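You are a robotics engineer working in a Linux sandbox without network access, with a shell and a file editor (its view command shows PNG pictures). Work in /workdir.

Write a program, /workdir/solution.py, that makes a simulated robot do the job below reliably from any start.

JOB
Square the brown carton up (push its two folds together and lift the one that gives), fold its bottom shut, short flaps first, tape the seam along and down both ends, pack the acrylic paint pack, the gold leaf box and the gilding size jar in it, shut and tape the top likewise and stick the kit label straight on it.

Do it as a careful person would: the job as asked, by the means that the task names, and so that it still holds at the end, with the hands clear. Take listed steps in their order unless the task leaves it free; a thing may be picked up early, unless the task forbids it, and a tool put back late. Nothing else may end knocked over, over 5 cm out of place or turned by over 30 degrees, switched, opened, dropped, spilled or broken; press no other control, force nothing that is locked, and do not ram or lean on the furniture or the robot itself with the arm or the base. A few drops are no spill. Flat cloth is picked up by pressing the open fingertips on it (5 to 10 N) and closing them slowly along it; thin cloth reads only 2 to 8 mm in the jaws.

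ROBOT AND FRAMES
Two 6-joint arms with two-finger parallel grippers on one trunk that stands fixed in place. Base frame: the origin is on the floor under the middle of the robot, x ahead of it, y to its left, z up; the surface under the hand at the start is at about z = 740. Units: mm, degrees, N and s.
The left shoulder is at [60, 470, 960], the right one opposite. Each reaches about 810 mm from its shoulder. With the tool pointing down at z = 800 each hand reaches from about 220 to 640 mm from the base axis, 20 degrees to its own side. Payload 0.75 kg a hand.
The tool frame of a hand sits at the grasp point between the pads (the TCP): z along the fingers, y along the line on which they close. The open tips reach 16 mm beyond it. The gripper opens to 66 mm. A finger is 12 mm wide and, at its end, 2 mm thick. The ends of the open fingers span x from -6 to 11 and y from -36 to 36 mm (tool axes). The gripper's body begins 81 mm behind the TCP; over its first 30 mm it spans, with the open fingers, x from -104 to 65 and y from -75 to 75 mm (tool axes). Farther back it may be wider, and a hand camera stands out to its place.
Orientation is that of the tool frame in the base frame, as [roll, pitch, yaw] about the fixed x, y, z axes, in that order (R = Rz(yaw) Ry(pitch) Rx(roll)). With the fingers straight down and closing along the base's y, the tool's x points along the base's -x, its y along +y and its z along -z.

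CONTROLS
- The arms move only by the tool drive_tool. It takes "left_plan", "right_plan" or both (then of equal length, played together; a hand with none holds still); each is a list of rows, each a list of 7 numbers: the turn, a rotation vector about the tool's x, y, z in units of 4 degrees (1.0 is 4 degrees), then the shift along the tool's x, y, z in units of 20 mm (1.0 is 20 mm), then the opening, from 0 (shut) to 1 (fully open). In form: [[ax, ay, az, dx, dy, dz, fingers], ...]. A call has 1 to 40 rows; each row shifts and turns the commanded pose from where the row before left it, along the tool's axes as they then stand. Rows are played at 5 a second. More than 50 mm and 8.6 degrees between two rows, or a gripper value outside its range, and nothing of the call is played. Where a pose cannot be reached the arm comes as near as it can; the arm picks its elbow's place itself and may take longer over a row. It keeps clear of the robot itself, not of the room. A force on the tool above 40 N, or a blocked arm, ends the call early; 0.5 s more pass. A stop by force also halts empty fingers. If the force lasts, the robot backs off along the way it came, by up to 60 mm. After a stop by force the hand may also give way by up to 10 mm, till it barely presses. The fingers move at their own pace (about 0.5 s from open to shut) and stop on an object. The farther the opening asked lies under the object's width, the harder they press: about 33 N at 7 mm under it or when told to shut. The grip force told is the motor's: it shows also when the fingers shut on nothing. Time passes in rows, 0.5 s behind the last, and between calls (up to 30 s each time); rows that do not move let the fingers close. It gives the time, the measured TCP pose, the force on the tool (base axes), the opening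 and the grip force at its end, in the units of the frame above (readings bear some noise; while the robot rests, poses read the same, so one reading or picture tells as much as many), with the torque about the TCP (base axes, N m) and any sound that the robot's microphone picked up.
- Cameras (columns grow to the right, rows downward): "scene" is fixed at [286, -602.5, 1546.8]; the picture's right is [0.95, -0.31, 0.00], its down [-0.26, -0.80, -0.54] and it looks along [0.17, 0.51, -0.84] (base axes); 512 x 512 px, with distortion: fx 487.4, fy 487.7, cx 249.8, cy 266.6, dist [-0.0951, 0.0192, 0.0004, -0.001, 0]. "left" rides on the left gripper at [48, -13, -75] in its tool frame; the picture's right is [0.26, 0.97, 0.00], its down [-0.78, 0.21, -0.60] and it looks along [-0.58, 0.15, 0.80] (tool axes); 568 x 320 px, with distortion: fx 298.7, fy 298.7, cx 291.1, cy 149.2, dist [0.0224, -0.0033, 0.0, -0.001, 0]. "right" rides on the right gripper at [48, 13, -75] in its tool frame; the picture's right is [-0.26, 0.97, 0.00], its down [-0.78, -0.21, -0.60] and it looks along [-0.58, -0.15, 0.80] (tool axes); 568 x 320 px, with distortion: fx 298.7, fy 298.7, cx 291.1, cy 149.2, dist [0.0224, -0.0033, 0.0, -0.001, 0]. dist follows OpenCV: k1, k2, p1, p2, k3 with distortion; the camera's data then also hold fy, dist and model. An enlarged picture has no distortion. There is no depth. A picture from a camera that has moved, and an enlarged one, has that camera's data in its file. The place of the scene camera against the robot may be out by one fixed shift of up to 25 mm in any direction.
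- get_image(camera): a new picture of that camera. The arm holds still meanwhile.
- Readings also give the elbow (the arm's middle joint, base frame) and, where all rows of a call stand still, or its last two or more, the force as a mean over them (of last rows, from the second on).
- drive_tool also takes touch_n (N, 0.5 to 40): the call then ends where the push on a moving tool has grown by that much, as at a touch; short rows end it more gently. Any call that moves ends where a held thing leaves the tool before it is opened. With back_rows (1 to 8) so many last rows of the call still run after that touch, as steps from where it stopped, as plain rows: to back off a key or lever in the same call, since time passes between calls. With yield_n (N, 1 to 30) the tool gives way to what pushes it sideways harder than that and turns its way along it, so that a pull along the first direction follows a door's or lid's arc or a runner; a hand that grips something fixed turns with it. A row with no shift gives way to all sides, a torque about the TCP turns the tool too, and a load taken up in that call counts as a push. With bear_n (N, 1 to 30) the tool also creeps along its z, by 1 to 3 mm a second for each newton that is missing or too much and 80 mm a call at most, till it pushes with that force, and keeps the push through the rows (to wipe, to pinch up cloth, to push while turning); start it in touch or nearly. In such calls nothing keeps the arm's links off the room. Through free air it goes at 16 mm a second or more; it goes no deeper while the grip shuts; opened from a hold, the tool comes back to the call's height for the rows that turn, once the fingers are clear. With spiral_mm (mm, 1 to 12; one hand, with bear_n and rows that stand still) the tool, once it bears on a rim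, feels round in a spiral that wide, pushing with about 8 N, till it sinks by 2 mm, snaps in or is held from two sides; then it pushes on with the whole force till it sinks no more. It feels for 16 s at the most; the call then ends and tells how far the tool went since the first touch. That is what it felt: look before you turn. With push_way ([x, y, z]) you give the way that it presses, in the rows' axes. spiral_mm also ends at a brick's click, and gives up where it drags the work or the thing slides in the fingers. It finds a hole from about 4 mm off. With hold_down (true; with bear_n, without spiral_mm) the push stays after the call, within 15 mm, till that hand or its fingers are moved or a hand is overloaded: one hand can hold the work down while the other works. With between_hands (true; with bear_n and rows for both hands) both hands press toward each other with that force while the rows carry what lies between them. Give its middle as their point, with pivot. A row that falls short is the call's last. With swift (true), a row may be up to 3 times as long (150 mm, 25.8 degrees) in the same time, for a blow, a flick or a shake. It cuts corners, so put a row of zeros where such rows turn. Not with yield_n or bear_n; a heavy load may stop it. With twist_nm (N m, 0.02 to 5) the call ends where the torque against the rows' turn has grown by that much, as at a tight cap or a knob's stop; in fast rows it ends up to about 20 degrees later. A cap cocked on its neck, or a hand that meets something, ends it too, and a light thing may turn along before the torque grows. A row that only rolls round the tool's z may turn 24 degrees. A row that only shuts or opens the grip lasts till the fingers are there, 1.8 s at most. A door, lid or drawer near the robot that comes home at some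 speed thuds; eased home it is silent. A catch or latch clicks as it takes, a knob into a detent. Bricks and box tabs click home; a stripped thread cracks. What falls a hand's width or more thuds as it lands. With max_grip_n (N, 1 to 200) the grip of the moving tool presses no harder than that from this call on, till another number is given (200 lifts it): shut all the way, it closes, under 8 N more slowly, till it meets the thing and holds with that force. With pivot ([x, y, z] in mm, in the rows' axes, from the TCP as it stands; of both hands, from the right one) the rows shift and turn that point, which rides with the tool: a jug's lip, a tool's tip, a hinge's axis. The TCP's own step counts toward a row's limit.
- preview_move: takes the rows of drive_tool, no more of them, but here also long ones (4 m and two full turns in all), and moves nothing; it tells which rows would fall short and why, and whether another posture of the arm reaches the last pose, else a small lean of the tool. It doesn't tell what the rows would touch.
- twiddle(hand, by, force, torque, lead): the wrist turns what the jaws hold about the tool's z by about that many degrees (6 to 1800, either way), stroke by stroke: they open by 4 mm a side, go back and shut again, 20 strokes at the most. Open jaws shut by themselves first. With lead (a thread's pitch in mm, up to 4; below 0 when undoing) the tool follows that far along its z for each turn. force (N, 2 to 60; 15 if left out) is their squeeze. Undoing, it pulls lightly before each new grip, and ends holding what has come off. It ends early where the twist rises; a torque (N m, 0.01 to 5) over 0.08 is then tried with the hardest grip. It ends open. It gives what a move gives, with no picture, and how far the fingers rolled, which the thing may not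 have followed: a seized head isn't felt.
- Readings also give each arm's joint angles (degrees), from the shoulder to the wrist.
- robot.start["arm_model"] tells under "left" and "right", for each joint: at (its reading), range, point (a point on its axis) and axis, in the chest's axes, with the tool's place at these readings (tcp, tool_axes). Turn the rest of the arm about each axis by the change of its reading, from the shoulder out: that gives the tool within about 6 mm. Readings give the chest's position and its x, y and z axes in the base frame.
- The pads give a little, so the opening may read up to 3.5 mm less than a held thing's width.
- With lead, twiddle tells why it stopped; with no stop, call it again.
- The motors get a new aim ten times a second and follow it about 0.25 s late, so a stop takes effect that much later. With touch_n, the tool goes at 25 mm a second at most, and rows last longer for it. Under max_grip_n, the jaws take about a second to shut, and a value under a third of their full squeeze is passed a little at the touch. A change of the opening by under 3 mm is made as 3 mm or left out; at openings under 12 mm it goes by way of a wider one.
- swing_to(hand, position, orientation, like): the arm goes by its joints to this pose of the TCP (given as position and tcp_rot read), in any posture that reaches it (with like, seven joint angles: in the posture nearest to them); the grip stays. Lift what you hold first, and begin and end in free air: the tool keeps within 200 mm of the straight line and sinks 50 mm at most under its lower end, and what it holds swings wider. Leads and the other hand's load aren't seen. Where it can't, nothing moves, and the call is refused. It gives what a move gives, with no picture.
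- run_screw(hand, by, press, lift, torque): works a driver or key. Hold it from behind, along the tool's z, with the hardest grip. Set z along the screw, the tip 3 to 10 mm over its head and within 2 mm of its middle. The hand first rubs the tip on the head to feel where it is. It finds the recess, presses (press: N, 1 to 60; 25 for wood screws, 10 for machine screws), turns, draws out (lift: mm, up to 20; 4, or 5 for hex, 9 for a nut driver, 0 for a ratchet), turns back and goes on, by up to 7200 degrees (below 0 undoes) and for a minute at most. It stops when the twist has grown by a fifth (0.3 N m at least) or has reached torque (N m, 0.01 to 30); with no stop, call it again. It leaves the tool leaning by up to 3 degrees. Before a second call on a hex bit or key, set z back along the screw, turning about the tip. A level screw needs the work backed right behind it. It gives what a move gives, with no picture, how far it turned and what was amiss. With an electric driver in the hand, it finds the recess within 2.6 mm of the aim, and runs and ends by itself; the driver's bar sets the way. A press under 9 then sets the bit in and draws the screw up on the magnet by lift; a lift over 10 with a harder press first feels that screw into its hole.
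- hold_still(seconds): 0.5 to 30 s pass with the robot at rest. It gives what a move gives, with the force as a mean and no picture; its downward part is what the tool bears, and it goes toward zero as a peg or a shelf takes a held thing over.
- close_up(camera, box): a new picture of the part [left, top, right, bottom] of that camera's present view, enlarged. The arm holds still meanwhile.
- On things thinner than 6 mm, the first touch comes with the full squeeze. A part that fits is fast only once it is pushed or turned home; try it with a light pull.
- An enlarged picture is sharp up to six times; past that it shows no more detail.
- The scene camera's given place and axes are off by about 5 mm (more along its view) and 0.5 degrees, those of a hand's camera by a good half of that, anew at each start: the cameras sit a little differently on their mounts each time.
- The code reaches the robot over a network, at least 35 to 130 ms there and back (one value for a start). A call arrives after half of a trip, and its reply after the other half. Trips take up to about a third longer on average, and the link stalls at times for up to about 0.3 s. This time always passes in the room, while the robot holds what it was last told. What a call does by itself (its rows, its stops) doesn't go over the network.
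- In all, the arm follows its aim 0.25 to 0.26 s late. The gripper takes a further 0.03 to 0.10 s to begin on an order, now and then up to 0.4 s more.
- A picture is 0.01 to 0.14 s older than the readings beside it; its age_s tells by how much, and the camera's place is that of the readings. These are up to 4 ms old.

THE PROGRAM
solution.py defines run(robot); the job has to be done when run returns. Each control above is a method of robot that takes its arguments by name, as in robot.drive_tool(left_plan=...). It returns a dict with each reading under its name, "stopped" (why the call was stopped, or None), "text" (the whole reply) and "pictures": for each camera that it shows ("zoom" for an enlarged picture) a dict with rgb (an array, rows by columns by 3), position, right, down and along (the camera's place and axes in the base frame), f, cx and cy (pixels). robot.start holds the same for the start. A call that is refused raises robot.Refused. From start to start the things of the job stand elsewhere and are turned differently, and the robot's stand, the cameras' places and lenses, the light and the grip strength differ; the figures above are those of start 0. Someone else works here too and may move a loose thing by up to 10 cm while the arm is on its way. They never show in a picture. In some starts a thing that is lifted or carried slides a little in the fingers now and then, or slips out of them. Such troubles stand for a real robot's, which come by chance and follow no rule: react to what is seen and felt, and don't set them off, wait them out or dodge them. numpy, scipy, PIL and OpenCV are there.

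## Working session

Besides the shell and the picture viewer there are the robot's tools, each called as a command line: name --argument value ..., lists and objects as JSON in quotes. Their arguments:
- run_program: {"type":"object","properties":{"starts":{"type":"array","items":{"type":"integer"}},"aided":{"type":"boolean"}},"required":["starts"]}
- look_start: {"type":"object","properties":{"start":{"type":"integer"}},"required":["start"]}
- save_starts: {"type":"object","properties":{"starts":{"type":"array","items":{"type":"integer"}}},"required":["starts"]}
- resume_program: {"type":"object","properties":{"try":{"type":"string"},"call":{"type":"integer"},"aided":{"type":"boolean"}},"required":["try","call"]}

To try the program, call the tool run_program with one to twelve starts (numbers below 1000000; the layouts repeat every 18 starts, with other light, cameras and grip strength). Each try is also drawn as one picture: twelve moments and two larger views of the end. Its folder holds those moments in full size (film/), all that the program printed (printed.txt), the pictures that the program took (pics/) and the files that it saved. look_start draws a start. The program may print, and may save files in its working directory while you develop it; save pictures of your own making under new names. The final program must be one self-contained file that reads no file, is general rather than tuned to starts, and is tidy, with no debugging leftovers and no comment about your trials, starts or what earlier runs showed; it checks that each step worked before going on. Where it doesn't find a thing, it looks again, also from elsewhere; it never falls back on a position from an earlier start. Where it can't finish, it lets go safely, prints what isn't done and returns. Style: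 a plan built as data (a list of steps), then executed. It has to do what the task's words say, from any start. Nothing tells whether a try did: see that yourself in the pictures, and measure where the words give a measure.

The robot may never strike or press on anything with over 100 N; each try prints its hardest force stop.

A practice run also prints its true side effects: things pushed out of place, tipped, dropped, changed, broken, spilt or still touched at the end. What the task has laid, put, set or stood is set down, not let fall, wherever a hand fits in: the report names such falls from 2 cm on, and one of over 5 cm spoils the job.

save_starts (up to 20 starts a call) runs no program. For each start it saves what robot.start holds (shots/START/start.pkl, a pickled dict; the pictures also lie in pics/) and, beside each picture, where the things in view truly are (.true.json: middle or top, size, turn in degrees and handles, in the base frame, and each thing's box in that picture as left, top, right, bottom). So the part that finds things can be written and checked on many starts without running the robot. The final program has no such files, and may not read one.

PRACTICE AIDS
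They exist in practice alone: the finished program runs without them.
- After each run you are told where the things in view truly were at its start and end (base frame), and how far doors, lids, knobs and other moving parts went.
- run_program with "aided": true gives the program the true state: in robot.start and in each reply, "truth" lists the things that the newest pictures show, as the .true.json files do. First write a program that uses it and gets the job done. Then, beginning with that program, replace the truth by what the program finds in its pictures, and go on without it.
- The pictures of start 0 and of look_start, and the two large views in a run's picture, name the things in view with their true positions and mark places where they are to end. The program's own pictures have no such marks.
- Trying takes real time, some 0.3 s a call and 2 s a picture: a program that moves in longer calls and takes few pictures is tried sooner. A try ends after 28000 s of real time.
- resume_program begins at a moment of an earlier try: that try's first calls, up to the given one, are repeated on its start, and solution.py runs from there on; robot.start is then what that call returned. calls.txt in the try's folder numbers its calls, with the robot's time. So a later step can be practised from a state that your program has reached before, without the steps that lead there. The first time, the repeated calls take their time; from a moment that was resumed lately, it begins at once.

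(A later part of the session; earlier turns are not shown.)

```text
truly, at the start (base frame, mm): brown carton middle [480.0, -207.0, 742.0], turned -94.0 degrees; acrylic paint pack middle [413.0, 233.0, 754.0], turned 4.0 degrees; brown carton inside top [435.0, -204.0, 818.0], turned -94.0 degrees; gold leaf box middle [355.0, -13.0, 756.0], turned -67.0 degrees; gilding size jar middle [448.0, 4.0, 760.0], turned 25.0 degrees; kit label middle [587.0, 25.0, 815.0], turned -59.0 degrees; brown carton back bottom flap middle [380.0, -350.0, 751.0], turned to 0.0 degrees (shut 90.0, open 0.0); brown carton back wall middle [468.0, -356.0, 751.0], turned to 178.0 degrees (shut 90.0, open 0.0); brown carton back top flap middle [557.0, -363.0, 751.0], turned to 0.0 degrees (shut 90.0, open 0.0); brown carton front bottom flap middle [391.0, -200.0, 742.0], turned to 0.0 degrees (shut 90.0, open 0.0); brown carton left bottom flap middle [397.0, -170.0, 748.0], turned to 0.0 degrees (shut 90.0, open 0.0); brown carton left wall middle [482.0, -177.0, 748.0], turned to 2.0 degrees (shut 90.0, open 0.0); label feeder middle [609.0, 38.0, 777.0], turned -59.0 degrees; brown carton front top flap middle [568.0, -214.0, 742.0], turned to 0.0 degrees (shut 90.0, open 0.0); brown carton left top flap middle [567.0, -184.0, 748.0], turned to 0.0 degrees (shut 90.0, open 0.0); red tape gun middle [490.0, -589.0, 769.0], turned -10.0 degrees
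truly, at the end (base frame, mm): brown carton middle [452.0, -139.0, 792.0], turned -55.0 degrees; kit label middle [363.0, -202.0, 845.0], turned -145.0 degrees; brown carton right top flap middle [428.0, -242.0, 839.0], turned to 89.9 degrees (shut 90.0, open 0.0); brown carton back top flap middle [360.0, -209.0, 843.0], turned to 90.2 degrees (shut 90.0, open 0.0); brown carton right wall middle [451.0, -273.0, 792.0], turned to 87.8 degrees (shut 90.0, open 0.0); brown carton front top flap middle [420.0, -161.0, 843.0], turned to 90.2 degrees (shut 90.0, open 0.0); brown carton back wall middle [328.0, -231.0, 792.0], turned to 92.2 degrees (shut 90.0, open 0.0); brown carton left top flap middle [352.0, -128.0, 839.0], turned to 89.9 degrees (shut 90.0, open 0.0); red tape gun middle [493.0, -586.0, 769.0], turned -4.0 degrees
truly, parts that move: brown carton back bottom flap turns from 90 (shut) to 0 (open) degrees: 0 at the start, -2.5 to 90.3 on the way, 90 at the end; brown carton back wall turns from 90 (shut) to 0 (open) degrees: 178 at the start, 46.6 to 178 on the way, 92.2 at the end; brown carton back top flap turns from 90 (shut) to 0 (open) degrees: 0 at the start, -63.8 to 90.3 on the way, 90.2 at the end; brown carton front bottom flap turns from 90 (shut) to 0 (open) degrees: 0 at the start, -0.4 to 90.3 on the way, 90 at the end; brown carton left bottom flap turns from 90 (shut) to 0 (open) degrees: 0 at the start, 0 to 121.2 on the way, 89.7 at the end; brown carton left wall turns from 90 (shut) to 0 (open) degrees: 2 at the start, 2 to 133.4 on the way, 87.8 at the end; brown carton front top flap turns from 90 (shut) to 0 (open) degrees: 0 at the start, -63.1 to 90.3 on the way, 90.2 at the end; brown carton left top flap turns from 90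 (shut) to 0 (open) degrees: 0 at the start, -61.3 to 110.7 on the way, 89.9 at the end
Setback at 'pack the gilding size jar': a move was stopped: stopped in row 5 (left hand): the held thing left the tool; the commanded pose is now the measured one
Setback at 'pack the gilding size jar': a move was stopped: stopped in row 5 (left hand): the held thing left the tool; the commanded pose is now the measured one

start 4042: the program ran to its end; ended at 1445 s after 758 calls; force stops 0; side effects: none; picture: runs/122_start4042/film.png
truly, at the start (base frame, mm): brown carton middle [498.0, -79.0, 742.0], turned -128.0 degrees; acrylic paint pack middle [420.0, 303.0, 754.0], turned -58.0 degrees; brown carton inside top [463.0, -51.0, 818.0], turned -128.0 degrees; gold leaf box middle [338.0, 129.0, 756.0], turned 168.0 degrees; gilding size jar middle [313.0, 271.0, 760.0], turned -34.0 degrees; kit label middle [565.0, 180.0, 815.0], turned -90.0 degrees; brown carton back bottom flap middle [335.0, -141.0, 751.0], turned to 0.0 degrees (shut 90.0, open 0.0); brown carton right bottom flap middle [320.0, -168.0, 744.0], turned to -0.0 degrees (shut 90.0, open 0.0); brown carton front bottom flap middle [428.0, -24.0, 742.0], turned to 0.0 degrees (shut 90.0, open 0.0); brown carton left bottom flap middle [450.0, -2.0, 748.0], turned to 0.0 degrees (shut 90.0, open 0.0); label feeder middle [591.0, 180.0, 777.0], turned -90.0 degrees; brown carton back wall middle [405.0, -196.0, 751.0], turned to 178.0 degrees (shut 90.0, open 0.0); brown carton right wall middle [387.0, -220.0, 744.0], turned to 2.0 degrees (shut 90.0, open 0.0); brown carton left wall middle [517.0, -55.0, 748.0], turned to 2.0 degrees (shut 90.0, open 0.0); brown carton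 back top flap middle [475.0, -251.0, 751.0], turned to 0.0 degrees (shut 90.0, open 0.0); brown carton right top flap middle [453.0, -273.0, 744.0], turned to -0.0 degrees (shut 90.0, open 0.0)
truly, at the end (base frame, mm): brown carton middle [432.0, -119.0, 792.0], turned -59.0 degrees; kit label middle [344.0, -175.0, 845.0], turned -148.0 degrees; brown carton right top flap middle [402.0, -221.0, 839.0], turned to 89.9 degrees (shut 90.0, open 0.0); brown carton back top flap middle [336.0, -184.0, 843.0], turned to 90.2 degrees (shut 90.0, open 0.0); brown carton right wall middle [423.0, -253.0, 792.0], turned to 87.5 degrees (shut 90.0, open 0.0); brown carton back wall middle [304.0, -204.0, 792.0], turned to 92.5 degrees (shut 90.0, open 0.0); red tape gun middle [491.0, -468.0, 769.0], turned 28.0 degrees; brown carton front top flap middle [399.0, -139.0, 843.0], turned to 90.2 degrees (shut 90.0, open 0.0); brown carton left top flap middle [333.0, -102.0, 839.0], turned to 89.9 degrees (shut 90.0, open 0.0); brown carton left wall middle [312.0, -70.0, 792.0], turned to 87.5 degrees (shut 90.0, open 0.0)
truly, parts that move: brown carton back bottom flap turns from 90 (shut) to 0 (open) degrees: 0 at the start, -1.1 to 90.3 on the way, 90 at the end; brown carton right bottom flap turns from 90 (shut) to 0 (open) degrees: -0 at the start, -0 to 123.4 on the way, 89.7 at the end; brown carton front bottom flap turns from 90 (shut) to 0 (open) degrees: 0 at the start, -0.1 to 90.3 on the way, 89.9 at the end; brown carton left bottom flap turns from 90 (shut) to 0 (open) degrees: 0 at the start, 0 to 120.6 on the way, 89.7 at the end; brown carton back wall turns from 90 (shut) to 0 (open) degrees: 178 at the start, 48 to 178 on the way, 92.5 at the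 end; brown carton right wall turns from 90 (shut) to 0 (open) degrees: 2 at the start, 2 to 132 on the way, 87.5 at the end; brown carton left wall turns from 90 (shut) to 0 (open) degrees: 2 at the start, 2 to 132 on the way, 87.5 at the end; brown carton back top flap turns from 90 (shut) to 0 (open) degrees: 0 at the start, -63.4 to 90.3 on the way, 90.2 at the end

start 4043: the program ran to its end; ended at 1673 s after 812 calls; force stops 0; side effects: none; picture: runs/122_start4043/film.png
truly, at the start (base frame, mm): acrylic paint pack middle [376.0, 101.0, 754.0], turned -70.0 degrees; brown carton inside top [478.0, -212.0, 818.0], turned -88.0 degrees; gold leaf box middle [324.0, -68.0, 756.0], turned 129.0 degrees; gilding size jar middle [542.0, 107.0, 760.0], turned 46.0 degrees; kit label middle [544.0, -12.0, 815.0], turned -89.0 degrees; brown carton left bottom flap middle [436.0, -183.0, 748.0], turned to 0.0 degrees (shut 90.0, open 0.0); brown carton front bottom flap middle [433.0, -213.0, 742.0], turned to 0.0 degrees (shut 90.0, open 0.0); brown carton back bottom flap middle [438.0, -363.0, 751.0], turned to 0.0 degrees (shut 90.0, open 0.0); brown carton left wall middle [521.0, -180.0, 748.0], turned to 2.0 degrees (shut 90.0, open 0.0); brown carton right bottom flap middle [443.0, -393.0, 744.0], turned to -0.0 degrees (shut 90.0, open 0.0); brown carton back wall middle [527.0, -360.0, 751.0], turned to 178.0 degrees (shut 90.0, open 0.0); brown carton right wall middle [528.0, -390.0, 744.0], turned to 2.0 degrees (shut 90.0, open 0.0); brown carton left top flap middle [606.0, -178.0, 748.0], turned to 0.0 degrees (shut 90.0, open 0.0); brown carton front top flap middle [611.0, -208.0, 742.0], turned to 0.0 degrees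 (shut 90.0, open 0.0); brown carton back top flap middle [615.0, -357.0, 751.0], turned to 0.0 degrees (shut 90.0, open 0.0); brown carton right top flap middle [612.0, -388.0, 744.0], turned to -0.0 degrees (shut 90.0, open 0.0)
truly, at the end (base frame, mm): brown carton middle [430.0, -116.0, 792.0], turned -55.0 degrees; kit label middle [340.0, -178.0, 845.0], turned -146.0 degrees
truly, parts that move: brown carton left bottom flap turns from 90 (shut) to 0 (open) degrees: 0 at the start, 0 to 123.3 on the way, 89.7 at the end; brown carton front bottom flap turns from 90 (shut) to 0 (open) degrees: 0 at the start, -0.8 to 90.3 on the way, 90 at the end; brown carton back bottom flap turns from 90 (shut) to 0 (open) degrees: 0 at the start, -1 to 90.3 on the way, 90 at the end; brown carton left wall turns from 90 (shut) to 0 (open) degrees: 2 at the start, 2 to 134.9 on the way, 87.5 at the end; brown carton right bottom flap turns from 90 (shut) to 0 (open) degrees: -0 at the start, -0 to 124.2 on the way, 89.7 at the end; brown carton back wall turns from 90 (shut) to 0 (open) degrees: 178 at the start, 45.1 to 178 on the way, 92.5 at the end; brown carton right wall turns from 90 (shut) to 0 (open) degrees: 2 at the start, 2 to 134.9 on the way, 87.5 at the end; brown carton left top flap turns from 90 (shut) to 0 (open) degrees: 0 at the start, -59.3 to 122.5 on the way, 90 at the end

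start 4044: the program ran to its end; ended at 1659 s after 854 calls; force stops 0; side effects: none; picture: runs/122_start4044/film.png
truly, at the start (base frame, mm): brown carton middle [460.0, -175.0, 742.0], turned -90.0 degrees; acrylic paint pack middle [579.0, 152.0, 754.0], turned -165.0 degrees; brown carton inside top [415.0, -175.0, 818.0], turned -90.0 degrees; gold leaf box middle [447.0, 45.0, 756.0], turned -19.0 degrees; gilding size jar middle [299.0, 116.0, 760.0], turned -87.0 degrees; kit label middle [555.0, 40.0, 815.0], turned -90.0 degrees; brown carton left bottom flap middle [375.0, -145.0, 748.0], turned to 0.0 degrees (shut 90.0, open 0.0); brown carton front bottom flap middle [371.0, -175.0, 742.0], turned to 0.0 degrees (shut 90.0, open 0.0); brown carton left wall middle [460.0, -145.0, 748.0], turned to 2.0 degrees (shut 90.0, open 0.0); brown carton back bottom flap middle [371.0, -325.0, 751.0], turned to 0.0 degrees (shut 90.0, open 0.0); brown carton back wall middle [460.0, -325.0, 751.0], turned to 178.0 degrees (shut 90.0, open 0.0); brown carton right bottom flap middle [375.0, -355.0, 744.0], turned to -0.0 degrees (shut 90.0, open 0.0); brown carton left top flap middle [545.0, -145.0, 748.0], turned to 0.0 degrees (shut 90.0, open 0.0); brown carton front top flap middle [549.0, -175.0, 742.0], turned to 0.0 degrees (shut 90.0, open 0.0); brown carton right wall middle [460.0, -355.0, 744.0], turned to 2.0 degrees (shut 90.0, open 0.0); label feeder middle [581.0, 40.0, 777.0], turned -90.0 degrees
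truly, at the end (base frame, mm): brown carton middle [431.0, -117.0, 792.0], turned -57.0 degrees; kit label middle [340.0, -179.0, 845.0], turned -146.0 degrees
truly, parts that move: brown carton left bottom flap turns from 90 (shut) to 0 (open) degrees: 0 at the start, 0 to 121.2 on the way, 89.7 at the end; brown carton front bottom flap turns from 90 (shut) to 0 (open) degrees: 0 at the start, -1.3 to 90.3 on the way, 90 at the end; brown carton left wall turns from 90 (shut) to 0 (open) degrees: 2 at the start, 2 to 131.9 on the way, 87.5 at the end; brown carton back bottom flap turns from 90 (shut) to 0 (open) degrees: 0 at the start, 0 to 90.3 on the way, 90 at the end; brown carton back wall turns from 90 (shut) to 0 (open) degrees: 178 at the start, 48.1 to 178 on the way, 92.5 at the end; brown carton right bottom flap turns from 90 (shut) to 0 (open) degrees: -0 at the start, -0 to 127.5 on the way, 89.7 at the end; brown carton left top flap turns from 90 (shut) to 0 (open) degrees: 0 at the start, -62.4 to 118.1 on the way, 89.9 at the end; brown carton front top flap turns from 90 (shut) to 0 (open) degrees: 0 at the start, -60.3 to 90.3 on the way, 90.2 at the end
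Setback at 'stand it top up': it has not worked

start 4045: the program ran to its end; ended at 1553 s after 753 calls; force stops 0; side effects: none; picture: runs/122_start4045/film.png
truly, at the start (base frame, mm): brown carton middle [410.0, -125.0, 742.0], turned -90.0 degrees; acrylic paint pack middle [320.0, 199.0, 754.0], turned 149.0 degrees; brown carton inside top [365.0, -125.0, 818.0], turned -90.0 degrees; gold leaf box middle [301.0, 39.0, 756.0], turned 50.0 degrees; gilding size jar middle [423.0, 211.0, 760.0], turned 166.0 degrees; kit label middle [505.0, 90.0, 815.0], turned -90.0 degrees; brown carton back wall middle [410.0, -275.0, 751.0], turned to 178.0 degrees (shut 90.0, open 0.0); brown carton back bottom flap middle [321.0, -275.0, 751.0], turned to 0.0 degrees (shut 90.0, open 0.0); brown carton front bottom flap middle [321.0, -125.0, 742.0], turned to 0.0 degrees (shut 90.0, open 0.0); brown carton left bottom flap middle [325.0, -95.0, 748.0], turned to 0.0 degrees (shut 90.0, open 0.0); brown carton left wall middle [410.0, -95.0, 748.0], turned to 2.0 degrees (shut 90.0, open 0.0); brown carton right bottom flap middle [325.0, -305.0, 744.0], turned to -0.0 degrees (shut 90.0, open 0.0); brown carton right wall middle [410.0, -305.0, 744.0], turned to 2.0 degrees (shut 90.0, open 0.0); label feeder middle [531.0, 90.0, 777.0], turned -90.0 degrees; brown carton back top flap middle [499.0, -275.0, 751.0], turned to 0.0 degrees (shut 90.0, open 0.0); brown carton front top flap middle [499.0, -125.0, 742.0], turned to 0.0 degrees (shut 90.0, open 0.0)
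truly, at the end (base frame, mm): brown carton middle [436.0, -118.0, 792.0], turned -57.0 degrees; kit label middle [348.0, -182.0, 845.0], turned -146.0 degrees; brown carton right top flap middle [410.0, -221.0, 839.0], turned to 89.9 degrees (shut 90.0, open 0.0); brown carton back top flap middle [343.0, -187.0, 843.0], turned to 90.2 degrees (shut 90.0, open 0.0); brown carton right wall middle [432.0, -252.0, 792.0], turned to 87.5 degrees (shut 90.0, open 0.0); red tape gun middle [432.0, -518.0, 769.0], turned 9.0 degrees; brown carton front top flap middle [404.0, -139.0, 843.0], turned to 90.2 degrees (shut 90.0, open 0.0); brown carton back wall middle [311.0, -208.0, 792.0], turned to 92.5 degrees (shut 90.0, open 0.0); brown carton left top flap middle [337.0, -105.0, 839.0], turned to 89.9 degrees (shut 90.0, open 0.0)
truly, parts that move: brown carton back wall turns from 90 (shut) to 0 (open) degrees: 178 at the start, 46.9 to 178 on the way, 92.5 at the end; brown carton back bottom flap turns from 90 (shut) to 0 (open) degrees: 0 at the start, -0.1 to 90.3 on the way, 90 at the end; brown carton front bottom flap turns from 90 (shut) to 0 (open) degrees: 0 at the start, 0 to 90.3 on the way, 90 at the end; brown carton left bottom flap turns from 90 (shut) to 0 (open) degrees: 0 at the start, 0 to 119.3 on the way, 89.7 at the end; brown carton left wall turns from 90 (shut) to 0 (open) degrees: 2 at the start, 2 to 133.1 on the way, 87.5 at the end; brown carton right bottom flap turns from 90 (shut) to 0 (open) degrees: -0 at the start, -0 to 127 on the way, 89.7 at the end; brown carton right wall turns from 90 (shut) to 0 (open) degrees: 2 at the start, 2 to 133.1 on the way, 87.5 at the end; brown carton back top flap turns from 90 (shut) to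 0 (open) degrees: 0 at the start, -62.1 to 90.3 on the way, 90.2 at the end

start 4046: the program ran to its end; ended at 1567 s after 760 calls; force stops 0; side effects: none; picture: runs/122_start4046/film.png
truly, at the start (base frame, mm): brown carton middle [390.0, -251.0, 742.0], turned -95.0 degrees; acrylic paint pack middle [460.0, -21.0, 754.0], turned 67.0 degrees; brown carton inside top [345.0, -247.0, 818.0], turned -95.0 degrees; gold leaf box middle [324.0, 27.0, 756.0], turned 105.0 degrees; gilding size jar middle [377.0, 176.0, 760.0], turned -17.0 degrees; kit label middle [579.0, -43.0, 815.0], turned -94.0 degrees; brown carton left wall middle [392.0, -221.0, 748.0], turned to 2.0 degrees (shut 90.0, open 0.0); brown carton left bottom flap middle [308.0, -214.0, 748.0], turned to 0.0 degrees (shut 90.0, open 0.0); brown carton front bottom flap middle [301.0, -244.0, 742.0], turned to 0.0 degrees (shut 90.0, open 0.0); brown carton back wall middle [378.0, -400.0, 751.0], turned to 178.0 degrees (shut 90.0, open 0.0); brown carton back bottom flap middle [289.0, -393.0, 751.0], turned to 0.0 degrees (shut 90.0, open 0.0); brown carton left top flap middle [477.0, -227.0, 748.0], turned to 0.0 degrees (shut 90.0, open 0.0); brown carton front top flap middle [478.0, -258.0, 742.0], turned to 0.0 degrees (shut 90.0, open 0.0); brown carton right wall middle [376.0, -430.0, 744.0], turned to 2.0 degrees (shut 90.0, open 0.0); brown carton right bottom flap middle [291.0, -423.0, 744.0], turned to -0.0 degrees (shut 90.0, open 0.0); brown carton back top flap middle [467.0, -407.0, 751.0], turned to 0.0 degrees (shut 90.0, open 0.0)
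truly, at the end (base frame, mm): brown carton middle [430.0, -118.0, 792.0], turned -58.0 degrees; kit label middle [339.0, -172.0, 845.0], turned -149.0 degrees; brown carton right top flap middle [402.0, -220.0, 839.0], turned to 90.0 degrees (shut 90.0, open 0.0); brown carton back top flap middle [336.0, -184.0, 843.0], turned to 90.2 degrees (shut 90.0, open 0.0); brown carton right wall middle [423.0, -251.0, 792.0], turned to 87.5 degrees (shut 90.0, open 0.0); brown carton front top flap middle [398.0, -138.0, 843.0], turned to 90.3 degrees (shut 90.0, open 0.0); brown carton back wall middle [303.0, -204.0, 792.0], turned to 92.5 degrees (shut 90.0, open 0.0); brown carton left top flap middle [331.0, -102.0, 839.0], turned to 90.0 degrees (shut 90.0, open 0.0); red tape gun middle [531.0, -617.0, 769.0], turned 1.0 degrees
truly, parts that move: brown carton left wall turns from 90 (shut) to 0 (open) degrees: 2 at the start, 2 to 133.2 on the way, 87.5 at the end; brown carton left bottom flap turns from 90 (shut) to 0 (open) degrees: 0 at the start, 0 to 121.9 on the way, 89.7 at the end; brown carton front bottom flap turns from 90 (shut) to 0 (open) degrees: 0 at the start, -0.1 to 90.3 on the way, 90 at the end; brown carton back wall turns from 90 (shut) to 0 (open) degrees: 178 at the start, 46.8 to 178 on the way, 92.5 at the end; brown carton back bottom flap turns from 90 (shut) to 0 (open) degrees: 0 at the start, -1.1 to 90.3 on the way, 90 at the end; brown carton left top flap turns from 90 (shut) to 0 (open) degrees: 0 at the start, -62.4 to 118.1 on the way, 90 at the end; brown carton front top flap turns from 90 (shut) to 0 (open) degrees: 0 at the start, -60.2 to 90.3 on the way, 90.3 at the end; brown carton right wall turns from 90 (shut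) to 0 (open) degrees: 2 at the start, 2 to 133.2 on the way, 87.5 at the end

start 4047: the program ran to its end; ended at 1612 s after 828 calls; force stops 1, the hardest at 40 N; side effects: none; picture: runs/122_start4047/film.png
truly, at the start (base frame, mm): brown carton middle [460.0, -175.0, 742.0], turned -90.0 degrees; acrylic paint pack middle [411.0, 192.0, 754.0], turned -115.0 degrees; brown carton inside top [415.0, -175.0, 818.0], turned -90.0 degrees; gold leaf box middle [341.0, 61.0, 756.0], turned 150.0 degrees; gilding size jar middle [450.0, 48.0, 760.0], turned -143.0 degrees; kit label middle [555.0, 40.0, 815.0], turned -90.0 degrees; brown carton back bottom flap middle [371.0, -325.0, 751.0], turned to 0.0 degrees (shut 90.0, open 0.0); brown carton back wall middle [460.0, -325.0, 751.0], turned to 178.0 degrees (shut 90.0, open 0.0); brown carton front bottom flap middle [371.0, -175.0, 742.0], turned to 0.0 degrees (shut 90.0, open 0.0); brown carton left bottom flap middle [375.0, -145.0, 748.0], turned to 0.0 degrees (shut 90.0, open 0.0); brown carton left wall middle [460.0, -145.0, 748.0], turned to 2.0 degrees (shut 90.0, open 0.0); brown carton back top flap middle [549.0, -325.0, 751.0], turned to 0.0 degrees (shut 90.0, open 0.0); brown carton front top flap middle [549.0, -175.0, 742.0], turned to 0.0 degrees (shut 90.0, open 0.0); brown carton left top flap middle [545.0, -145.0, 748.0], turned to 0.0 degrees (shut 90.0, open 0.0); red tape gun middle [474.0, -566.0, 769.0], turned 10.0 degrees; label feeder middle [581.0, 40.0, 777.0], turned -90.0 degrees
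truly, at the end (base frame, mm): brown carton middle [429.0, -115.0, 792.0], turned -56.0 degrees; kit label middle [339.0, -179.0, 845.0], turned -146.0 degrees; brown carton right top flap middle [405.0, -219.0, 839.0], turned to 89.9 degrees (shut 90.0, open 0.0); brown carton back top flap middle [337.0, -185.0, 843.0], turned to 90.2 degrees (shut 90.0, open 0.0); brown carton right wall middle [427.0, -250.0, 792.0], turned to 87.5 degrees (shut 90.0, open 0.0); brown carton front top flap middle [397.0, -137.0, 843.0], turned to 90.2 degrees (shut 90.0, open 0.0); red tape gun middle [481.0, -568.0, 769.0], turned 9.0 degrees; brown carton back wall middle [305.0, -207.0, 792.0], turned to 92.5 degrees (shut 90.0, open 0.0); brown carton left top flap middle [330.0, -103.0, 839.0], turned to 89.9 degrees (shut 90.0, open 0.0)
truly, parts that move: brown carton back bottom flap turns from 90 (shut) to 0 (open) degrees: 0 at the start, -1.1 to 90.3 on the way, 90 at the end; brown carton back wall turns from 90 (shut) to 0 (open) degrees: 178 at the start, 47.4 to 178 on the way, 92.5 at the end; brown carton front bottom flap turns from 90 (shut) to 0 (open) degrees: 0 at the start, 0 to 90.3 on the way, 90 at the end; brown carton left bottom flap turns from 90 (shut) to 0 (open) degrees: 0 at the start, 0 to 121.7 on the way, 89.7 at the end; brown carton left wall turns from 90 (shut) to 0 (open) degrees: 2 at the start, 2 to 132.6 on the way, 87.5 at the end; brown carton back top flap turns from 90 (shut) to 0 (open) degrees: 0 at the start, -63.4 to 90.3 on the way, 90.2 at the end; brown carton front top flap turns from 90 (shut) to 0 (open) degrees: 0 at the start, -60.1 to 90.3 on the way, 90.2 at the end; brown carton left top flap turns from 90 (shut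) to 0 (open) degrees: 0 at the start, -62.2 to 117.8 on the way, 89.9 at the end
Setback at 'push its folds together and lift the one that gives': a move was stopped: stopped in row 9 (left hand): the force on the tool passed its limit at 40 N (the readings are from after the stop); the commanded pose is now the measured one

start 4048: the program ran to its end; ended at 1611 s after 761 calls; force stops 0; side effects: none; picture: runs/122_start4048/film.png
truly, at the start (base frame, mm): brown carton middle [423.0, -57.0, 742.0], turned -72.0 degrees; acrylic paint pack middle [334.0, 287.0, 754.0], turned -101.0 degrees; brown carton inside top [381.0, -70.0, 818.0], turned -72.0 degrees; gold leaf box middle [499.0, 298.0, 756.0], turned 47.0 degrees; gilding size jar middle [429.0, 180.0, 760.0], turned 35.0 degrees; kit label middle [573.0, 134.0, 815.0], turned -72.0 degrees; brown carton left bottom flap middle [333.0, -54.0, 748.0], turned to 0.0 degrees (shut 90.0, open 0.0); brown carton front bottom flap middle [339.0, -84.0, 742.0], turned to 0.0 degrees (shut 90.0, open 0.0); brown carton back bottom flap middle [385.0, -227.0, 751.0], turned to 0.0 degrees (shut 90.0, open 0.0); brown carton left wall middle [414.0, -28.0, 748.0], turned to 2.0 degrees (shut 90.0, open 0.0); brown carton back wall middle [469.0, -199.0, 751.0], turned to 178.0 degrees (shut 90.0, open 0.0); brown carton right bottom flap middle [398.0, -254.0, 744.0], turned to -0.0 degrees (shut 90.0, open 0.0); label feeder middle [598.0, 142.0, 777.0], turned -72.0 degrees; brown carton right wall middle [479.0, -228.0, 744.0], turned to 2.0 degrees (shut 90.0, open 0.0); brown carton left top flap middle [495.0, -2.0, 748.0], turned to 0.0 degrees (shut 90.0, open 0.0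); brown carton front top flap middle [508.0, -29.0, 742.0], turned to 0.0 degrees (shut 90.0, open 0.0)
truly, at the end (base frame, mm): brown carton middle [440.0, -116.0, 792.0], turned -57.0 degrees; kit label middle [348.0, -177.0, 845.0], turned -148.0 degrees; red tape gun middle [480.0, -464.0, 769.0], turned 16.0 degrees; brown carton right top flap middle [413.0, -218.0, 839.0], turned to 89.9 degrees (shut 90.0, open 0.0); brown carton right wall middle [434.0, -250.0, 792.0], turned to 88.2 degrees (shut 90.0, open 0.0); brown carton back top flap middle [345.0, -183.0, 843.0], turned to 90.2 degrees (shut 90.0, open 0.0); brown carton back wall middle [313.0, -203.0, 792.0], turned to 91.8 degrees (shut 90.0, open 0.0)
truly, parts that move: brown carton left bottom flap turns from 90 (shut) to 0 (open) degrees: 0 at the start, 0 to 121.7 on the way, 89.7 at the end; brown carton front bottom flap turns from 90 (shut) to 0 (open) degrees: 0 at the start, -3.6 to 90.3 on the way, 90 at the end; brown carton back bottom flap turns from 90 (shut) to 0 (open) degrees: 0 at the start, 0 to 90.3 on the way, 90 at the end; brown carton left wall turns from 90 (shut) to 0 (open) degrees: 2 at the start, 2 to 133.2 on the way, 88.2 at the end; brown carton back wall turns from 90 (shut) to 0 (open) degrees: 178 at the start, 46.8 to 178 on the way, 91.8 at the end; brown carton right bottom flap turns from 90 (shut) to 0 (open) degrees: -0 at the start, -0 to 126.4 on the way, 89.7 at the end; brown carton right wall turns from 90 (shut) to 0 (open) degrees: 2 at the start, 2 to 133.2 on the way, 88.2 at the end; brown carton left top flap turns from 90 (shut) to 0 (open) degrees: 0 at the start, -57.7 to 118.5 on the way, 89.9 at the end

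start 4049: the program ran to its end; ended at 1749 s after 813 calls; force stops 0; side effects: none; picture: runs/122_start4049/film.png
truly, at the start (base frame, mm): brown carton middle [343.0, -105.0, 742.0], turned -66.0 degrees; acrylic paint pack middle [490.0, 272.0, 754.0], turned -168.0 degrees; brown carton inside top [302.0, -123.0, 818.0], turned -66.0 degrees; gold leaf box middle [292.0, 84.0, 756.0], turned -106.0 degrees; gilding size jar middle [425.0, 126.0, 760.0], turned -41.0 degrees; kit label middle [535.0, 144.0, 815.0], turned -100.0 degrees; brown carton back wall middle [405.0, -241.0, 751.0], turned to 178.0 degrees (shut 90.0, open 0.0); brown carton back bottom flap middle [324.0, -278.0, 751.0], turned to 0.0 degrees (shut 90.0, open 0.0); brown carton back top flap middle [486.0, -204.0, 751.0], turned to 0.0 degrees (shut 90.0, open 0.0); brown carton left wall middle [331.0, -77.0, 748.0], turned to 2.0 degrees (shut 90.0, open 0.0); brown carton front bottom flap middle [262.0, -141.0, 742.0], turned to 0.0 degrees (shut 90.0, open 0.0); brown carton left bottom flap middle [253.0, -112.0, 748.0], turned to 0.0 degrees (shut 90.0, open 0.0); brown carton front top flap middle [424.0, -68.0, 742.0], turned to 0.0 degrees (shut 90.0, open 0.0); brown carton left top flap middle [408.0, -42.0, 748.0], turned to 0.0 degrees (shut 90.0, open 0.0); label feeder middle [560.0, 140.0, 777.0], turned -100.0 degrees; red tape gun middle [458.0, -493.0, 769.0], turned -5.0 degrees
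truly, at the end (base frame, mm): brown carton middle [437.0, -113.0, 792.0], turned -56.0 degrees; kit label middle [351.0, -176.0, 845.0], turned -146.0 degrees; brown carton right top flap middle [411.0, -216.0, 839.0], turned to 89.9 degrees (shut 90.0, open 0.0); brown carton back top flap middle [344.0, -182.0, 843.0], turned to 90.2 degrees (shut 90.0, open 0.0); brown carton right wall middle [433.0, -247.0, 792.0], turned to 87.6 degrees (shut 90.0, open 0.0); red tape gun middle [455.0, -490.0, 769.0], turned 6.0 degrees; brown carton front top flap middle [405.0, -134.0, 843.0], turned to 90.2 degrees (shut 90.0, open 0.0); brown carton back wall middle [312.0, -203.0, 792.0], turned to 92.4 degrees (shut 90.0, open 0.0); brown carton left top flap middle [338.0, -100.0, 839.0], turned to 89.9 degrees (shut 90.0, open 0.0)
truly, parts that move: brown carton back wall turns from 90 (shut) to 0 (open) degrees: 178 at the start, 45.9 to 178 on the way, 92.4 at the end; brown carton back bottom flap turns from 90 (shut) to 0 (open) degrees: 0 at the start, -0.1 to 90.3 on the way, 90 at the end; brown carton back top flap turns from 90 (shut) to 0 (open) degrees: 0 at the start, -63 to 90.3 on the way, 90.2 at the end; brown carton left wall turns from 90 (shut) to 0 (open) degrees: 2 at the start, 2 to 134.1 on the way, 87.6 at the end; brown carton front bottom flap turns from 90 (shut) to 0 (open) degrees: 0 at the start, 0 to 90.3 on the way, 90 at the end; brown carton left bottom flap turns from 90 (shut) to 0 (open) degrees: 0 at the start, 0 to 120.8 on the way, 89.7 at the end; brown carton front top flap turns from 90 (shut) to 0 (open) degrees: 0 at the start, -61.3 to 90.3 on the way, 90.2 at the end; brown carton left top flap turns from 90 (shut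) to 0 (open) degrees: 0 at the start, -63.1 to 122.7 on the way, 89.9 at the end
Setback at 'lay the flat carton ready': cannot find the gold leaf box
```

```bash
cd /workdir; ls runs/122_start4039 runs/122_start4039/film; ls runs/122_start4039/pics | wc -l; ls runs/122_start4039/pics | tail -30; grep -n "left the tool" runs/122_start4039/calls.txt | cut -c1-250; tail -5 runs/122_start4039/calls.txt | cut -c1-250
```

```text
runs/122_start4039:
calls.txt
film
film.png
pics
printed.txt
solution.py

runs/122_start4039/film:
00_0s.png
01_80s.png
02_136s.png
03_259s.png
04_414s.png
05_659s.png
06_842s.png
07_1040s.png
08_1177s.png
09_1306s.png
10_1441s.png
11_1609s.png
606
631_zoom.json
631_zoom.png
633_left.json
633_left.png
635_left.json
635_left.png
637_right.json
637_right.png
639_right.json
639_right.png
640_scene.json
640_scene.png
642_right.json
642_right.png
643_zoom.json
643_zoom.png
645_left.json
645_left.png
647_left.json
647_left.png
649_right.json
649_right.png
651_left.json
651_left.png
652_scene.json
652_scene.png
654_right.json
654_right.png
655_zoom.json
655_zoom.png
614 1597.5 s drive_tool
615 1599.4 s drive_tool
616 1604.0 s drive_tool
617 1604.8 s swing_to
618 1609.0 s drive_tool
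```

View /workdir/runs/122_start4039/film.png

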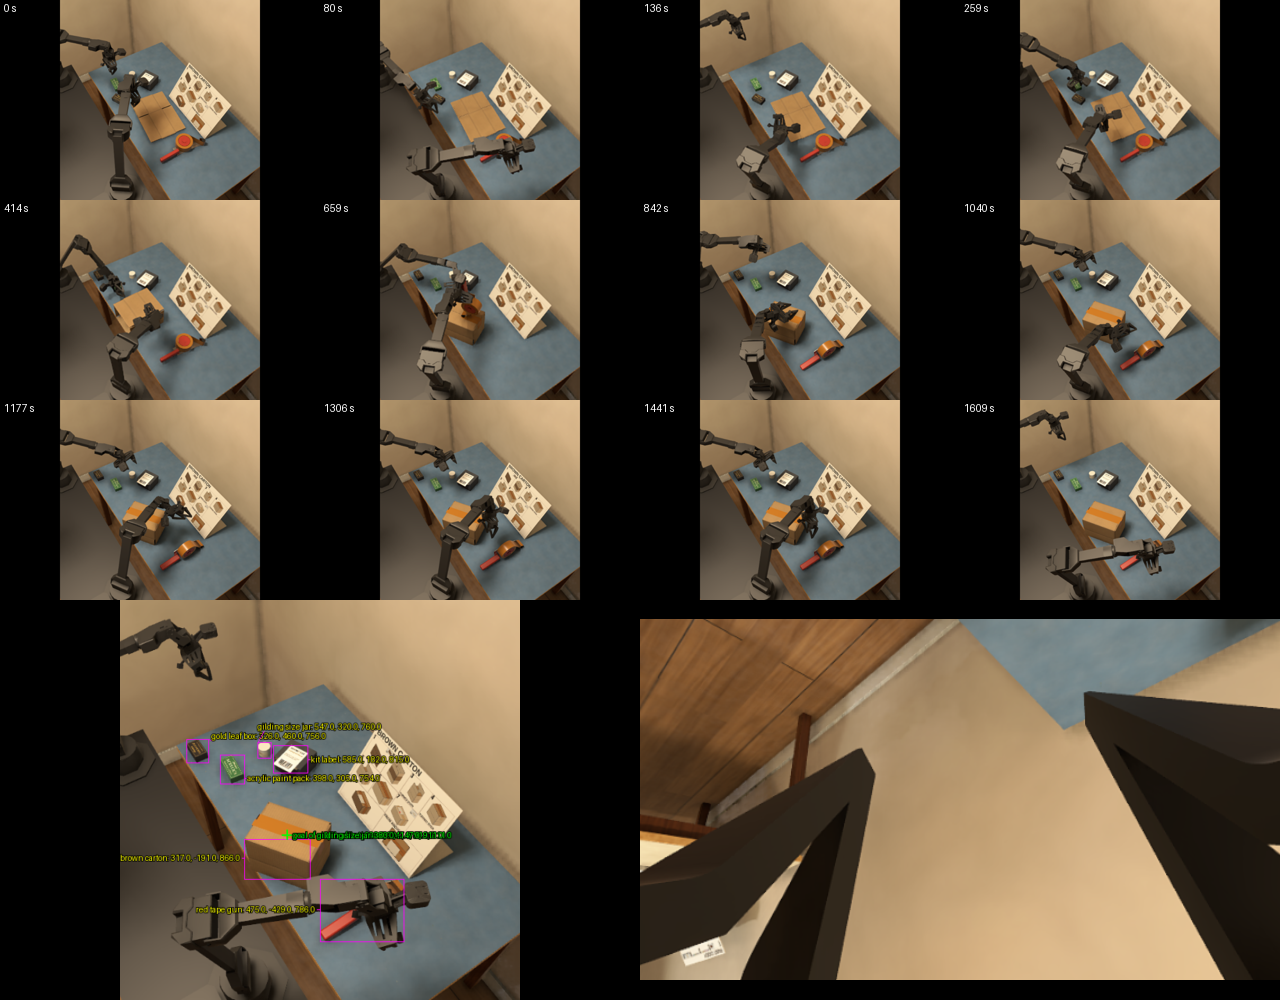

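```bash
cd /workdir; ls runs/122_start4039/pics | grep png | awk -F_ '$1>=330 && $1<=420' | tr '\n' ' '; echo; sed -n 300,375p runs/122_start4039/calls.txt | cut -c1-120 | tr '\n' ';'; grep -n -i "gun" src/s*.py | cut -c1-170
```

```text
330_right.png 340_zoom.png 341_left.png 342_zoom.png 343_left.png 344_right.png 354_zoom.png 355_left.png 356_right.png 358_right.png 359_zoom.png 361_left.png 363_left.png 365_right.png 367_right.png 368_scene.png 370_right.png 371_zoom.png 373_left.png 375_left.png 377_right.png 379_right.png 380_scene.png 382_right.png 383_zoom.png 385_left.png 387_left.png 389_right.png 391_left.png 392_scene.png 394_right.png 395_zoom.png 396_zoom.png 397_right.png 399_right.png 400_zoom.png 403_left.png 405_left.png 407_right.png 409_right.png 410_scene.png 412_right.png 413_zoom.png 415_left.png 417_left.png 419_right.png 
300 661.1 s drive_tool;301 661.9 s drive_tool;302 664.0 s drive_tool;303 664.1 s close_up;304 664.2 s get_image;305 664.6 s close_up;306 664.7 s get_image;307 664.9 s get_image;308 673.7 s drive_tool;309 682.2 s drive_tool;310 690.4 s drive_tool;311 692.8 s drive_tool;312 701.7 s drive_tool;313 704.6 s drive_tool;314 707.1 s drive_tool;315 709.2 s drive_tool;316 709.3 s close_up;317 709.4 s get_image;318 709.5 s get_image;319 714.4 s drive_tool;320 714.4 s get_image;321 714.5 s close_up;322 722.0 s drive_tool;323 722.1 s get_image;324 724.1 s drive_tool;325 724.2 s get_image;326 726.1 s drive_tool;327 726.2 s get_image;328 729.9 s drive_tool;329 730.0 s get_image;330 730.1 s get_image;331 740.9 s drive_tool;332 741.0 s get_image;333 741.1 s close_up;334 744.5 s drive_tool;335 744.5 s get_image;336 746.8 s drive_tool;337 746.8 s get_image;338 749.1 s drive_tool;339 749.1 s get_image;340 752.4 s drive_tool;341 752.4 s get_image;342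 752.5 s get_image;343 773.8 s drive_tool;344 773.8 s get_image;345 774.0 s close_up;346 778.8 s drive_tool;347 778.8 s get_image;348 783.0 s drive_tool;349 783.0 s get_image;350 785.5 s drive_tool;351 785.6 s get_image;352 788.1 s drive_tool;353 788.1 s get_image;354 788.2 s get_image;355 819.2 s drive_tool;356 819.2 s get_image;357 819.3 s close_up;358 821.6 s close_up;359 821.8 s get_image;360 826.4 s drive_tool;361 826.4 s get_image;362 826.5 s close_up;363 834.1 s drive_tool;364 834.1 s get_image;365 836.4 s drive_tool;366 836.5 s get_image;367 838.6 s drive_tool;368 838.6 s get_image;369 842.0 s drive_tool;370 842.0 s get_image;371 842.1 s get_image;372 856.2 s drive_tool;373 856.2 s get_image;374 856.3 s close_up;375 861.1 s drive_tool;src/s3_world.py:25:# The tape gun's frame: x from the handle to the roller, z along the roll's axle.
src/s3_world.py:26:GUN_HEIGHT, GUN_WEIGHT, GUN_CENTRE = 29.0, 4.0, vec(5, -10, 0)
src/s3_world.py:29:GUN = [drum(ROLL, 36, 52, "red"), drum(ROLL, ROLL_RADIUS, 49, "orange"),
src/s3_world.py:31:GUN_BALLS = np.array(
src/s3_world.py:36:ON_EDGE = shift(z=ROLL_RADIUS - GUN_HEIGHT) @ rot_y(-21) @ rot_x(-90) @ shift(*-ROLL)
src/s3_world.py:37:GUN_ON_EDGE = [box.moved(ON_EDGE) for box in GUN] + [box_between((-52, -25, -GUN_HEIGHT), (52, 25, 23))]
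src/s3_world.py:73:class Gun(Thing):
src/s3_world.py:76:        return self.shape is not GUN
src/s3_world.py:84:        return [replace(self, shape=shape, turns=180) for shape in (GUN, GUN_ON_EDGE)]
src/s3_world.py:268:        self.gun = Gun("tape gun", GUN, turns=80, height=GUN_HEIGHT)
src/s3_world.py:281:        return [thing for thing in (self.carton, self.gun, self.feeder, self.leaflet, *self.items)
src/s4_2eyes.py:311:        things = [scene.feeder, scene.gun, scene.leaflet, paint, jar, box]
src/s5_steps.py:793:# Angles between fingers and handle: for taping, and once the gun has sagged against the palm.
src/s5_steps.py:794:GUN_DIPS, SAGGED_DIP = (45.0, 50.0, 55.0), 33.0
src/s5_steps.py:798:def gun_grip(dip):
src/s5_steps.py:799:    """The hand in the gun's frame. The pads' middle is on the handle's axis, or else the gun
src/s5_steps.py:804:def gun_grasp(arm, dip):
src/s5_steps.py:805:    sagged, gun = invert(gun_grip(SAGGED_DIP)), invert(gun_grip(dip))
src/s5_steps.py:806:    load = Load(np.vstack([place_balls(each, GUN_BALLS) for each in (sagged, gun)]),
src/s5_steps.py:807:                GUN_WEIGHT, place(gun, GUN_CENTRE), place(gun, ROLLER))
src/s5_steps.py:808:    return Grasp(arm, gun_grip(dip), 21.8, .55, HARDEST, load)
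src/s5_steps.py:812:    """The gun's nose is laid against the near wall, which undoes any sag. The roller then goes up
src/s5_steps.py:813:    the right end, along the seam and down the left end, and the gun tips forward to cut the tape.
src/s5_steps.py:815:    The gun yields in the jaws, so the roller is aimed `bite` deep into the ends; at the left end,
src/s5_steps.py:819:    side, grip, sag = corner + ROLLER_RADIUS, gun_grip(dip), 3.2 * (dip - SAGGED_DIP)
src/s5_steps.py:822:        gun = top @ shift(along, across, up) @ rot_y(-slant) @ rot_x(-90) @ shift(*-ROLLER)
src/s5_steps.py:823:        return Key(gun @ grip, 0, top[:3, :3] @ (push, -aside, -press), **how)
src/s5_steps.py:826:        return key(along, up, -85, across=WIDTH / 2 + CARD + GUN_HEIGHT + ROLLER[2] + off, **how)
src/s5_steps.py:856:        grasp = gun_grasp(job.right, dip)
src/s5_steps.py:857:        load = replace(grasp.load, balls=place_balls(invert(grasp.pose), GUN_BALLS))
src/s5_steps.py:859:                           scene.room(scene.carton, scene.gun, *scene.items), load=load),), grasp=grasp), dip
src/s5_steps.py:861:    return best_of(map(option, GUN_DIPS), lambda pair: min(2 * pair[0].spare, AMPLE))
src/s5_steps.py:865:    """The left hand holds the carton down, off to the side where the gun will pass."""
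src/s5_steps.py:906:def take_gun(job, dips):
src/s5_steps.py:907:    """Pick up the gun with one of these angles between fingers and handle."""
src/s5_steps.py:908:    gun = job.scene.gun
src/s5_steps.py:911:        grasp = gun_grasp(job.right, dip)
src/s5_steps.py:913:        askew = (gun.pose @ handle @ rot_z(turn) @ invert(handle) for turn in (0, 6, -6, 12, -12))
src/s5_steps.py:914:        return Move((pick_track(grasp, askew, job.scene.room(gun), 100),), grasp=grasp)
src/s5_steps.py:916:    move = job.reach(gun, lambda: best_of(map(option, dips)), "take the tape gun", hands=1)
src/s5_steps.py:917:    job.pick_up(gun, move.grasp, move.tracks[0])
src/s5_steps.py:930:        """The stroke, moved by as much as the gun has slid in the jaws and that end of the carton has
src/s5_steps.py:934:        roller = place(job.eyes.in_hand(scene.gun, arm, grip).thing.pose, ROLLER)
src/s5_steps.py:936:        require(np.linalg.norm(slide) < 40, "the tape gun sits askew in the jaws")
src/s5_steps.py:940:    take_gun(job, (dip, 44, 41))
src/s5_steps.py:951:        raise Trouble("the tape gun has caught on a flap")
src/s5_steps.py:965:    """Take a gun that stands on its edge by the roll, and set it down near its place, leaning far over."""
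src/s5_steps.py:966:    gun, foot = job.scene.gun, shift(0, -26, -GUN_HEIGHT)
src/s5_steps.py:967:    require(gun.on_edge, "the tape gun has fallen over")
src/s5_steps.py:968:    room, leaning = job.scene.room(gun), foot @ rot_x(50) @ invert(foot)
src/s5_steps.py:973:        grip = shift(-28, -1.5, 62 - GUN_HEIGHT) @ aim(0, dip, turn)
src/s5_steps.py:976:                      Load(place_balls(held, GUN_BALLS), GUN_WEIGHT, place(held, GUN_CENTRE)))
src/s5_steps.py:978:        return Move((pick_track(grasp, [gun.pose], room), put), grasp=grasp)
src/s5_steps.py:983:def return_gun(job):
src/s5_steps.py:984:    """A gun that has slipped out of the hand is laid flat and taken back to its place."""
src/s5_steps.py:985:    gun, home = job.scene.gun, job.homes.get(job.scene.gun.name)
src/s5_steps.py:988:    job.eyes.find(gun)
src/s5_steps.py:989:    if gun.on_edge:
src/s5_steps.py:990:        pose = job.transfer(gun, lambda: toppling_move(job, home), "lay the tape gun flat")
src/s5_steps.py:991:        gun.pose = shift(*place(pose, (-ROLL[0], 0, 40))[:2], TABLE + GUN_HEIGHT) @ rot_z(heading(pose) - 21)
src/s5_steps.py:992:        gun.shape, job.homes[gun.name] = GUN, home
src/s5_steps.py:993:        job.eyes.find(gun)
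src/s5_steps.py:994:        require(not gun.on_edge, "the tape gun has not come to lie flat")
src/s5_steps.py:995:    take_gun(job, (55, 44, 70, 85, 100))
src/s6_main.py:60:def gun_is_back(job):
src/s6_main.py:61:    return job.held is None and job.scene.gun.name not in job.homes
src/s6_main.py:90:    gun_in_place = Step("have the tape gun in its place", return_gun, gun_is_back, anchor=True)
src/s6_main.py:91:    return [gun_in_place,
src/s6_main.py:97:            gun_in_place]
src/s6_main.py:132:    index, begun, retries = 0, 0, [0] * len(plan)
src/s6_main.py:136:            if index >= begun or not step.check(job):
src/s6_main.py:137:                begun = max(begun, index + 1)
```

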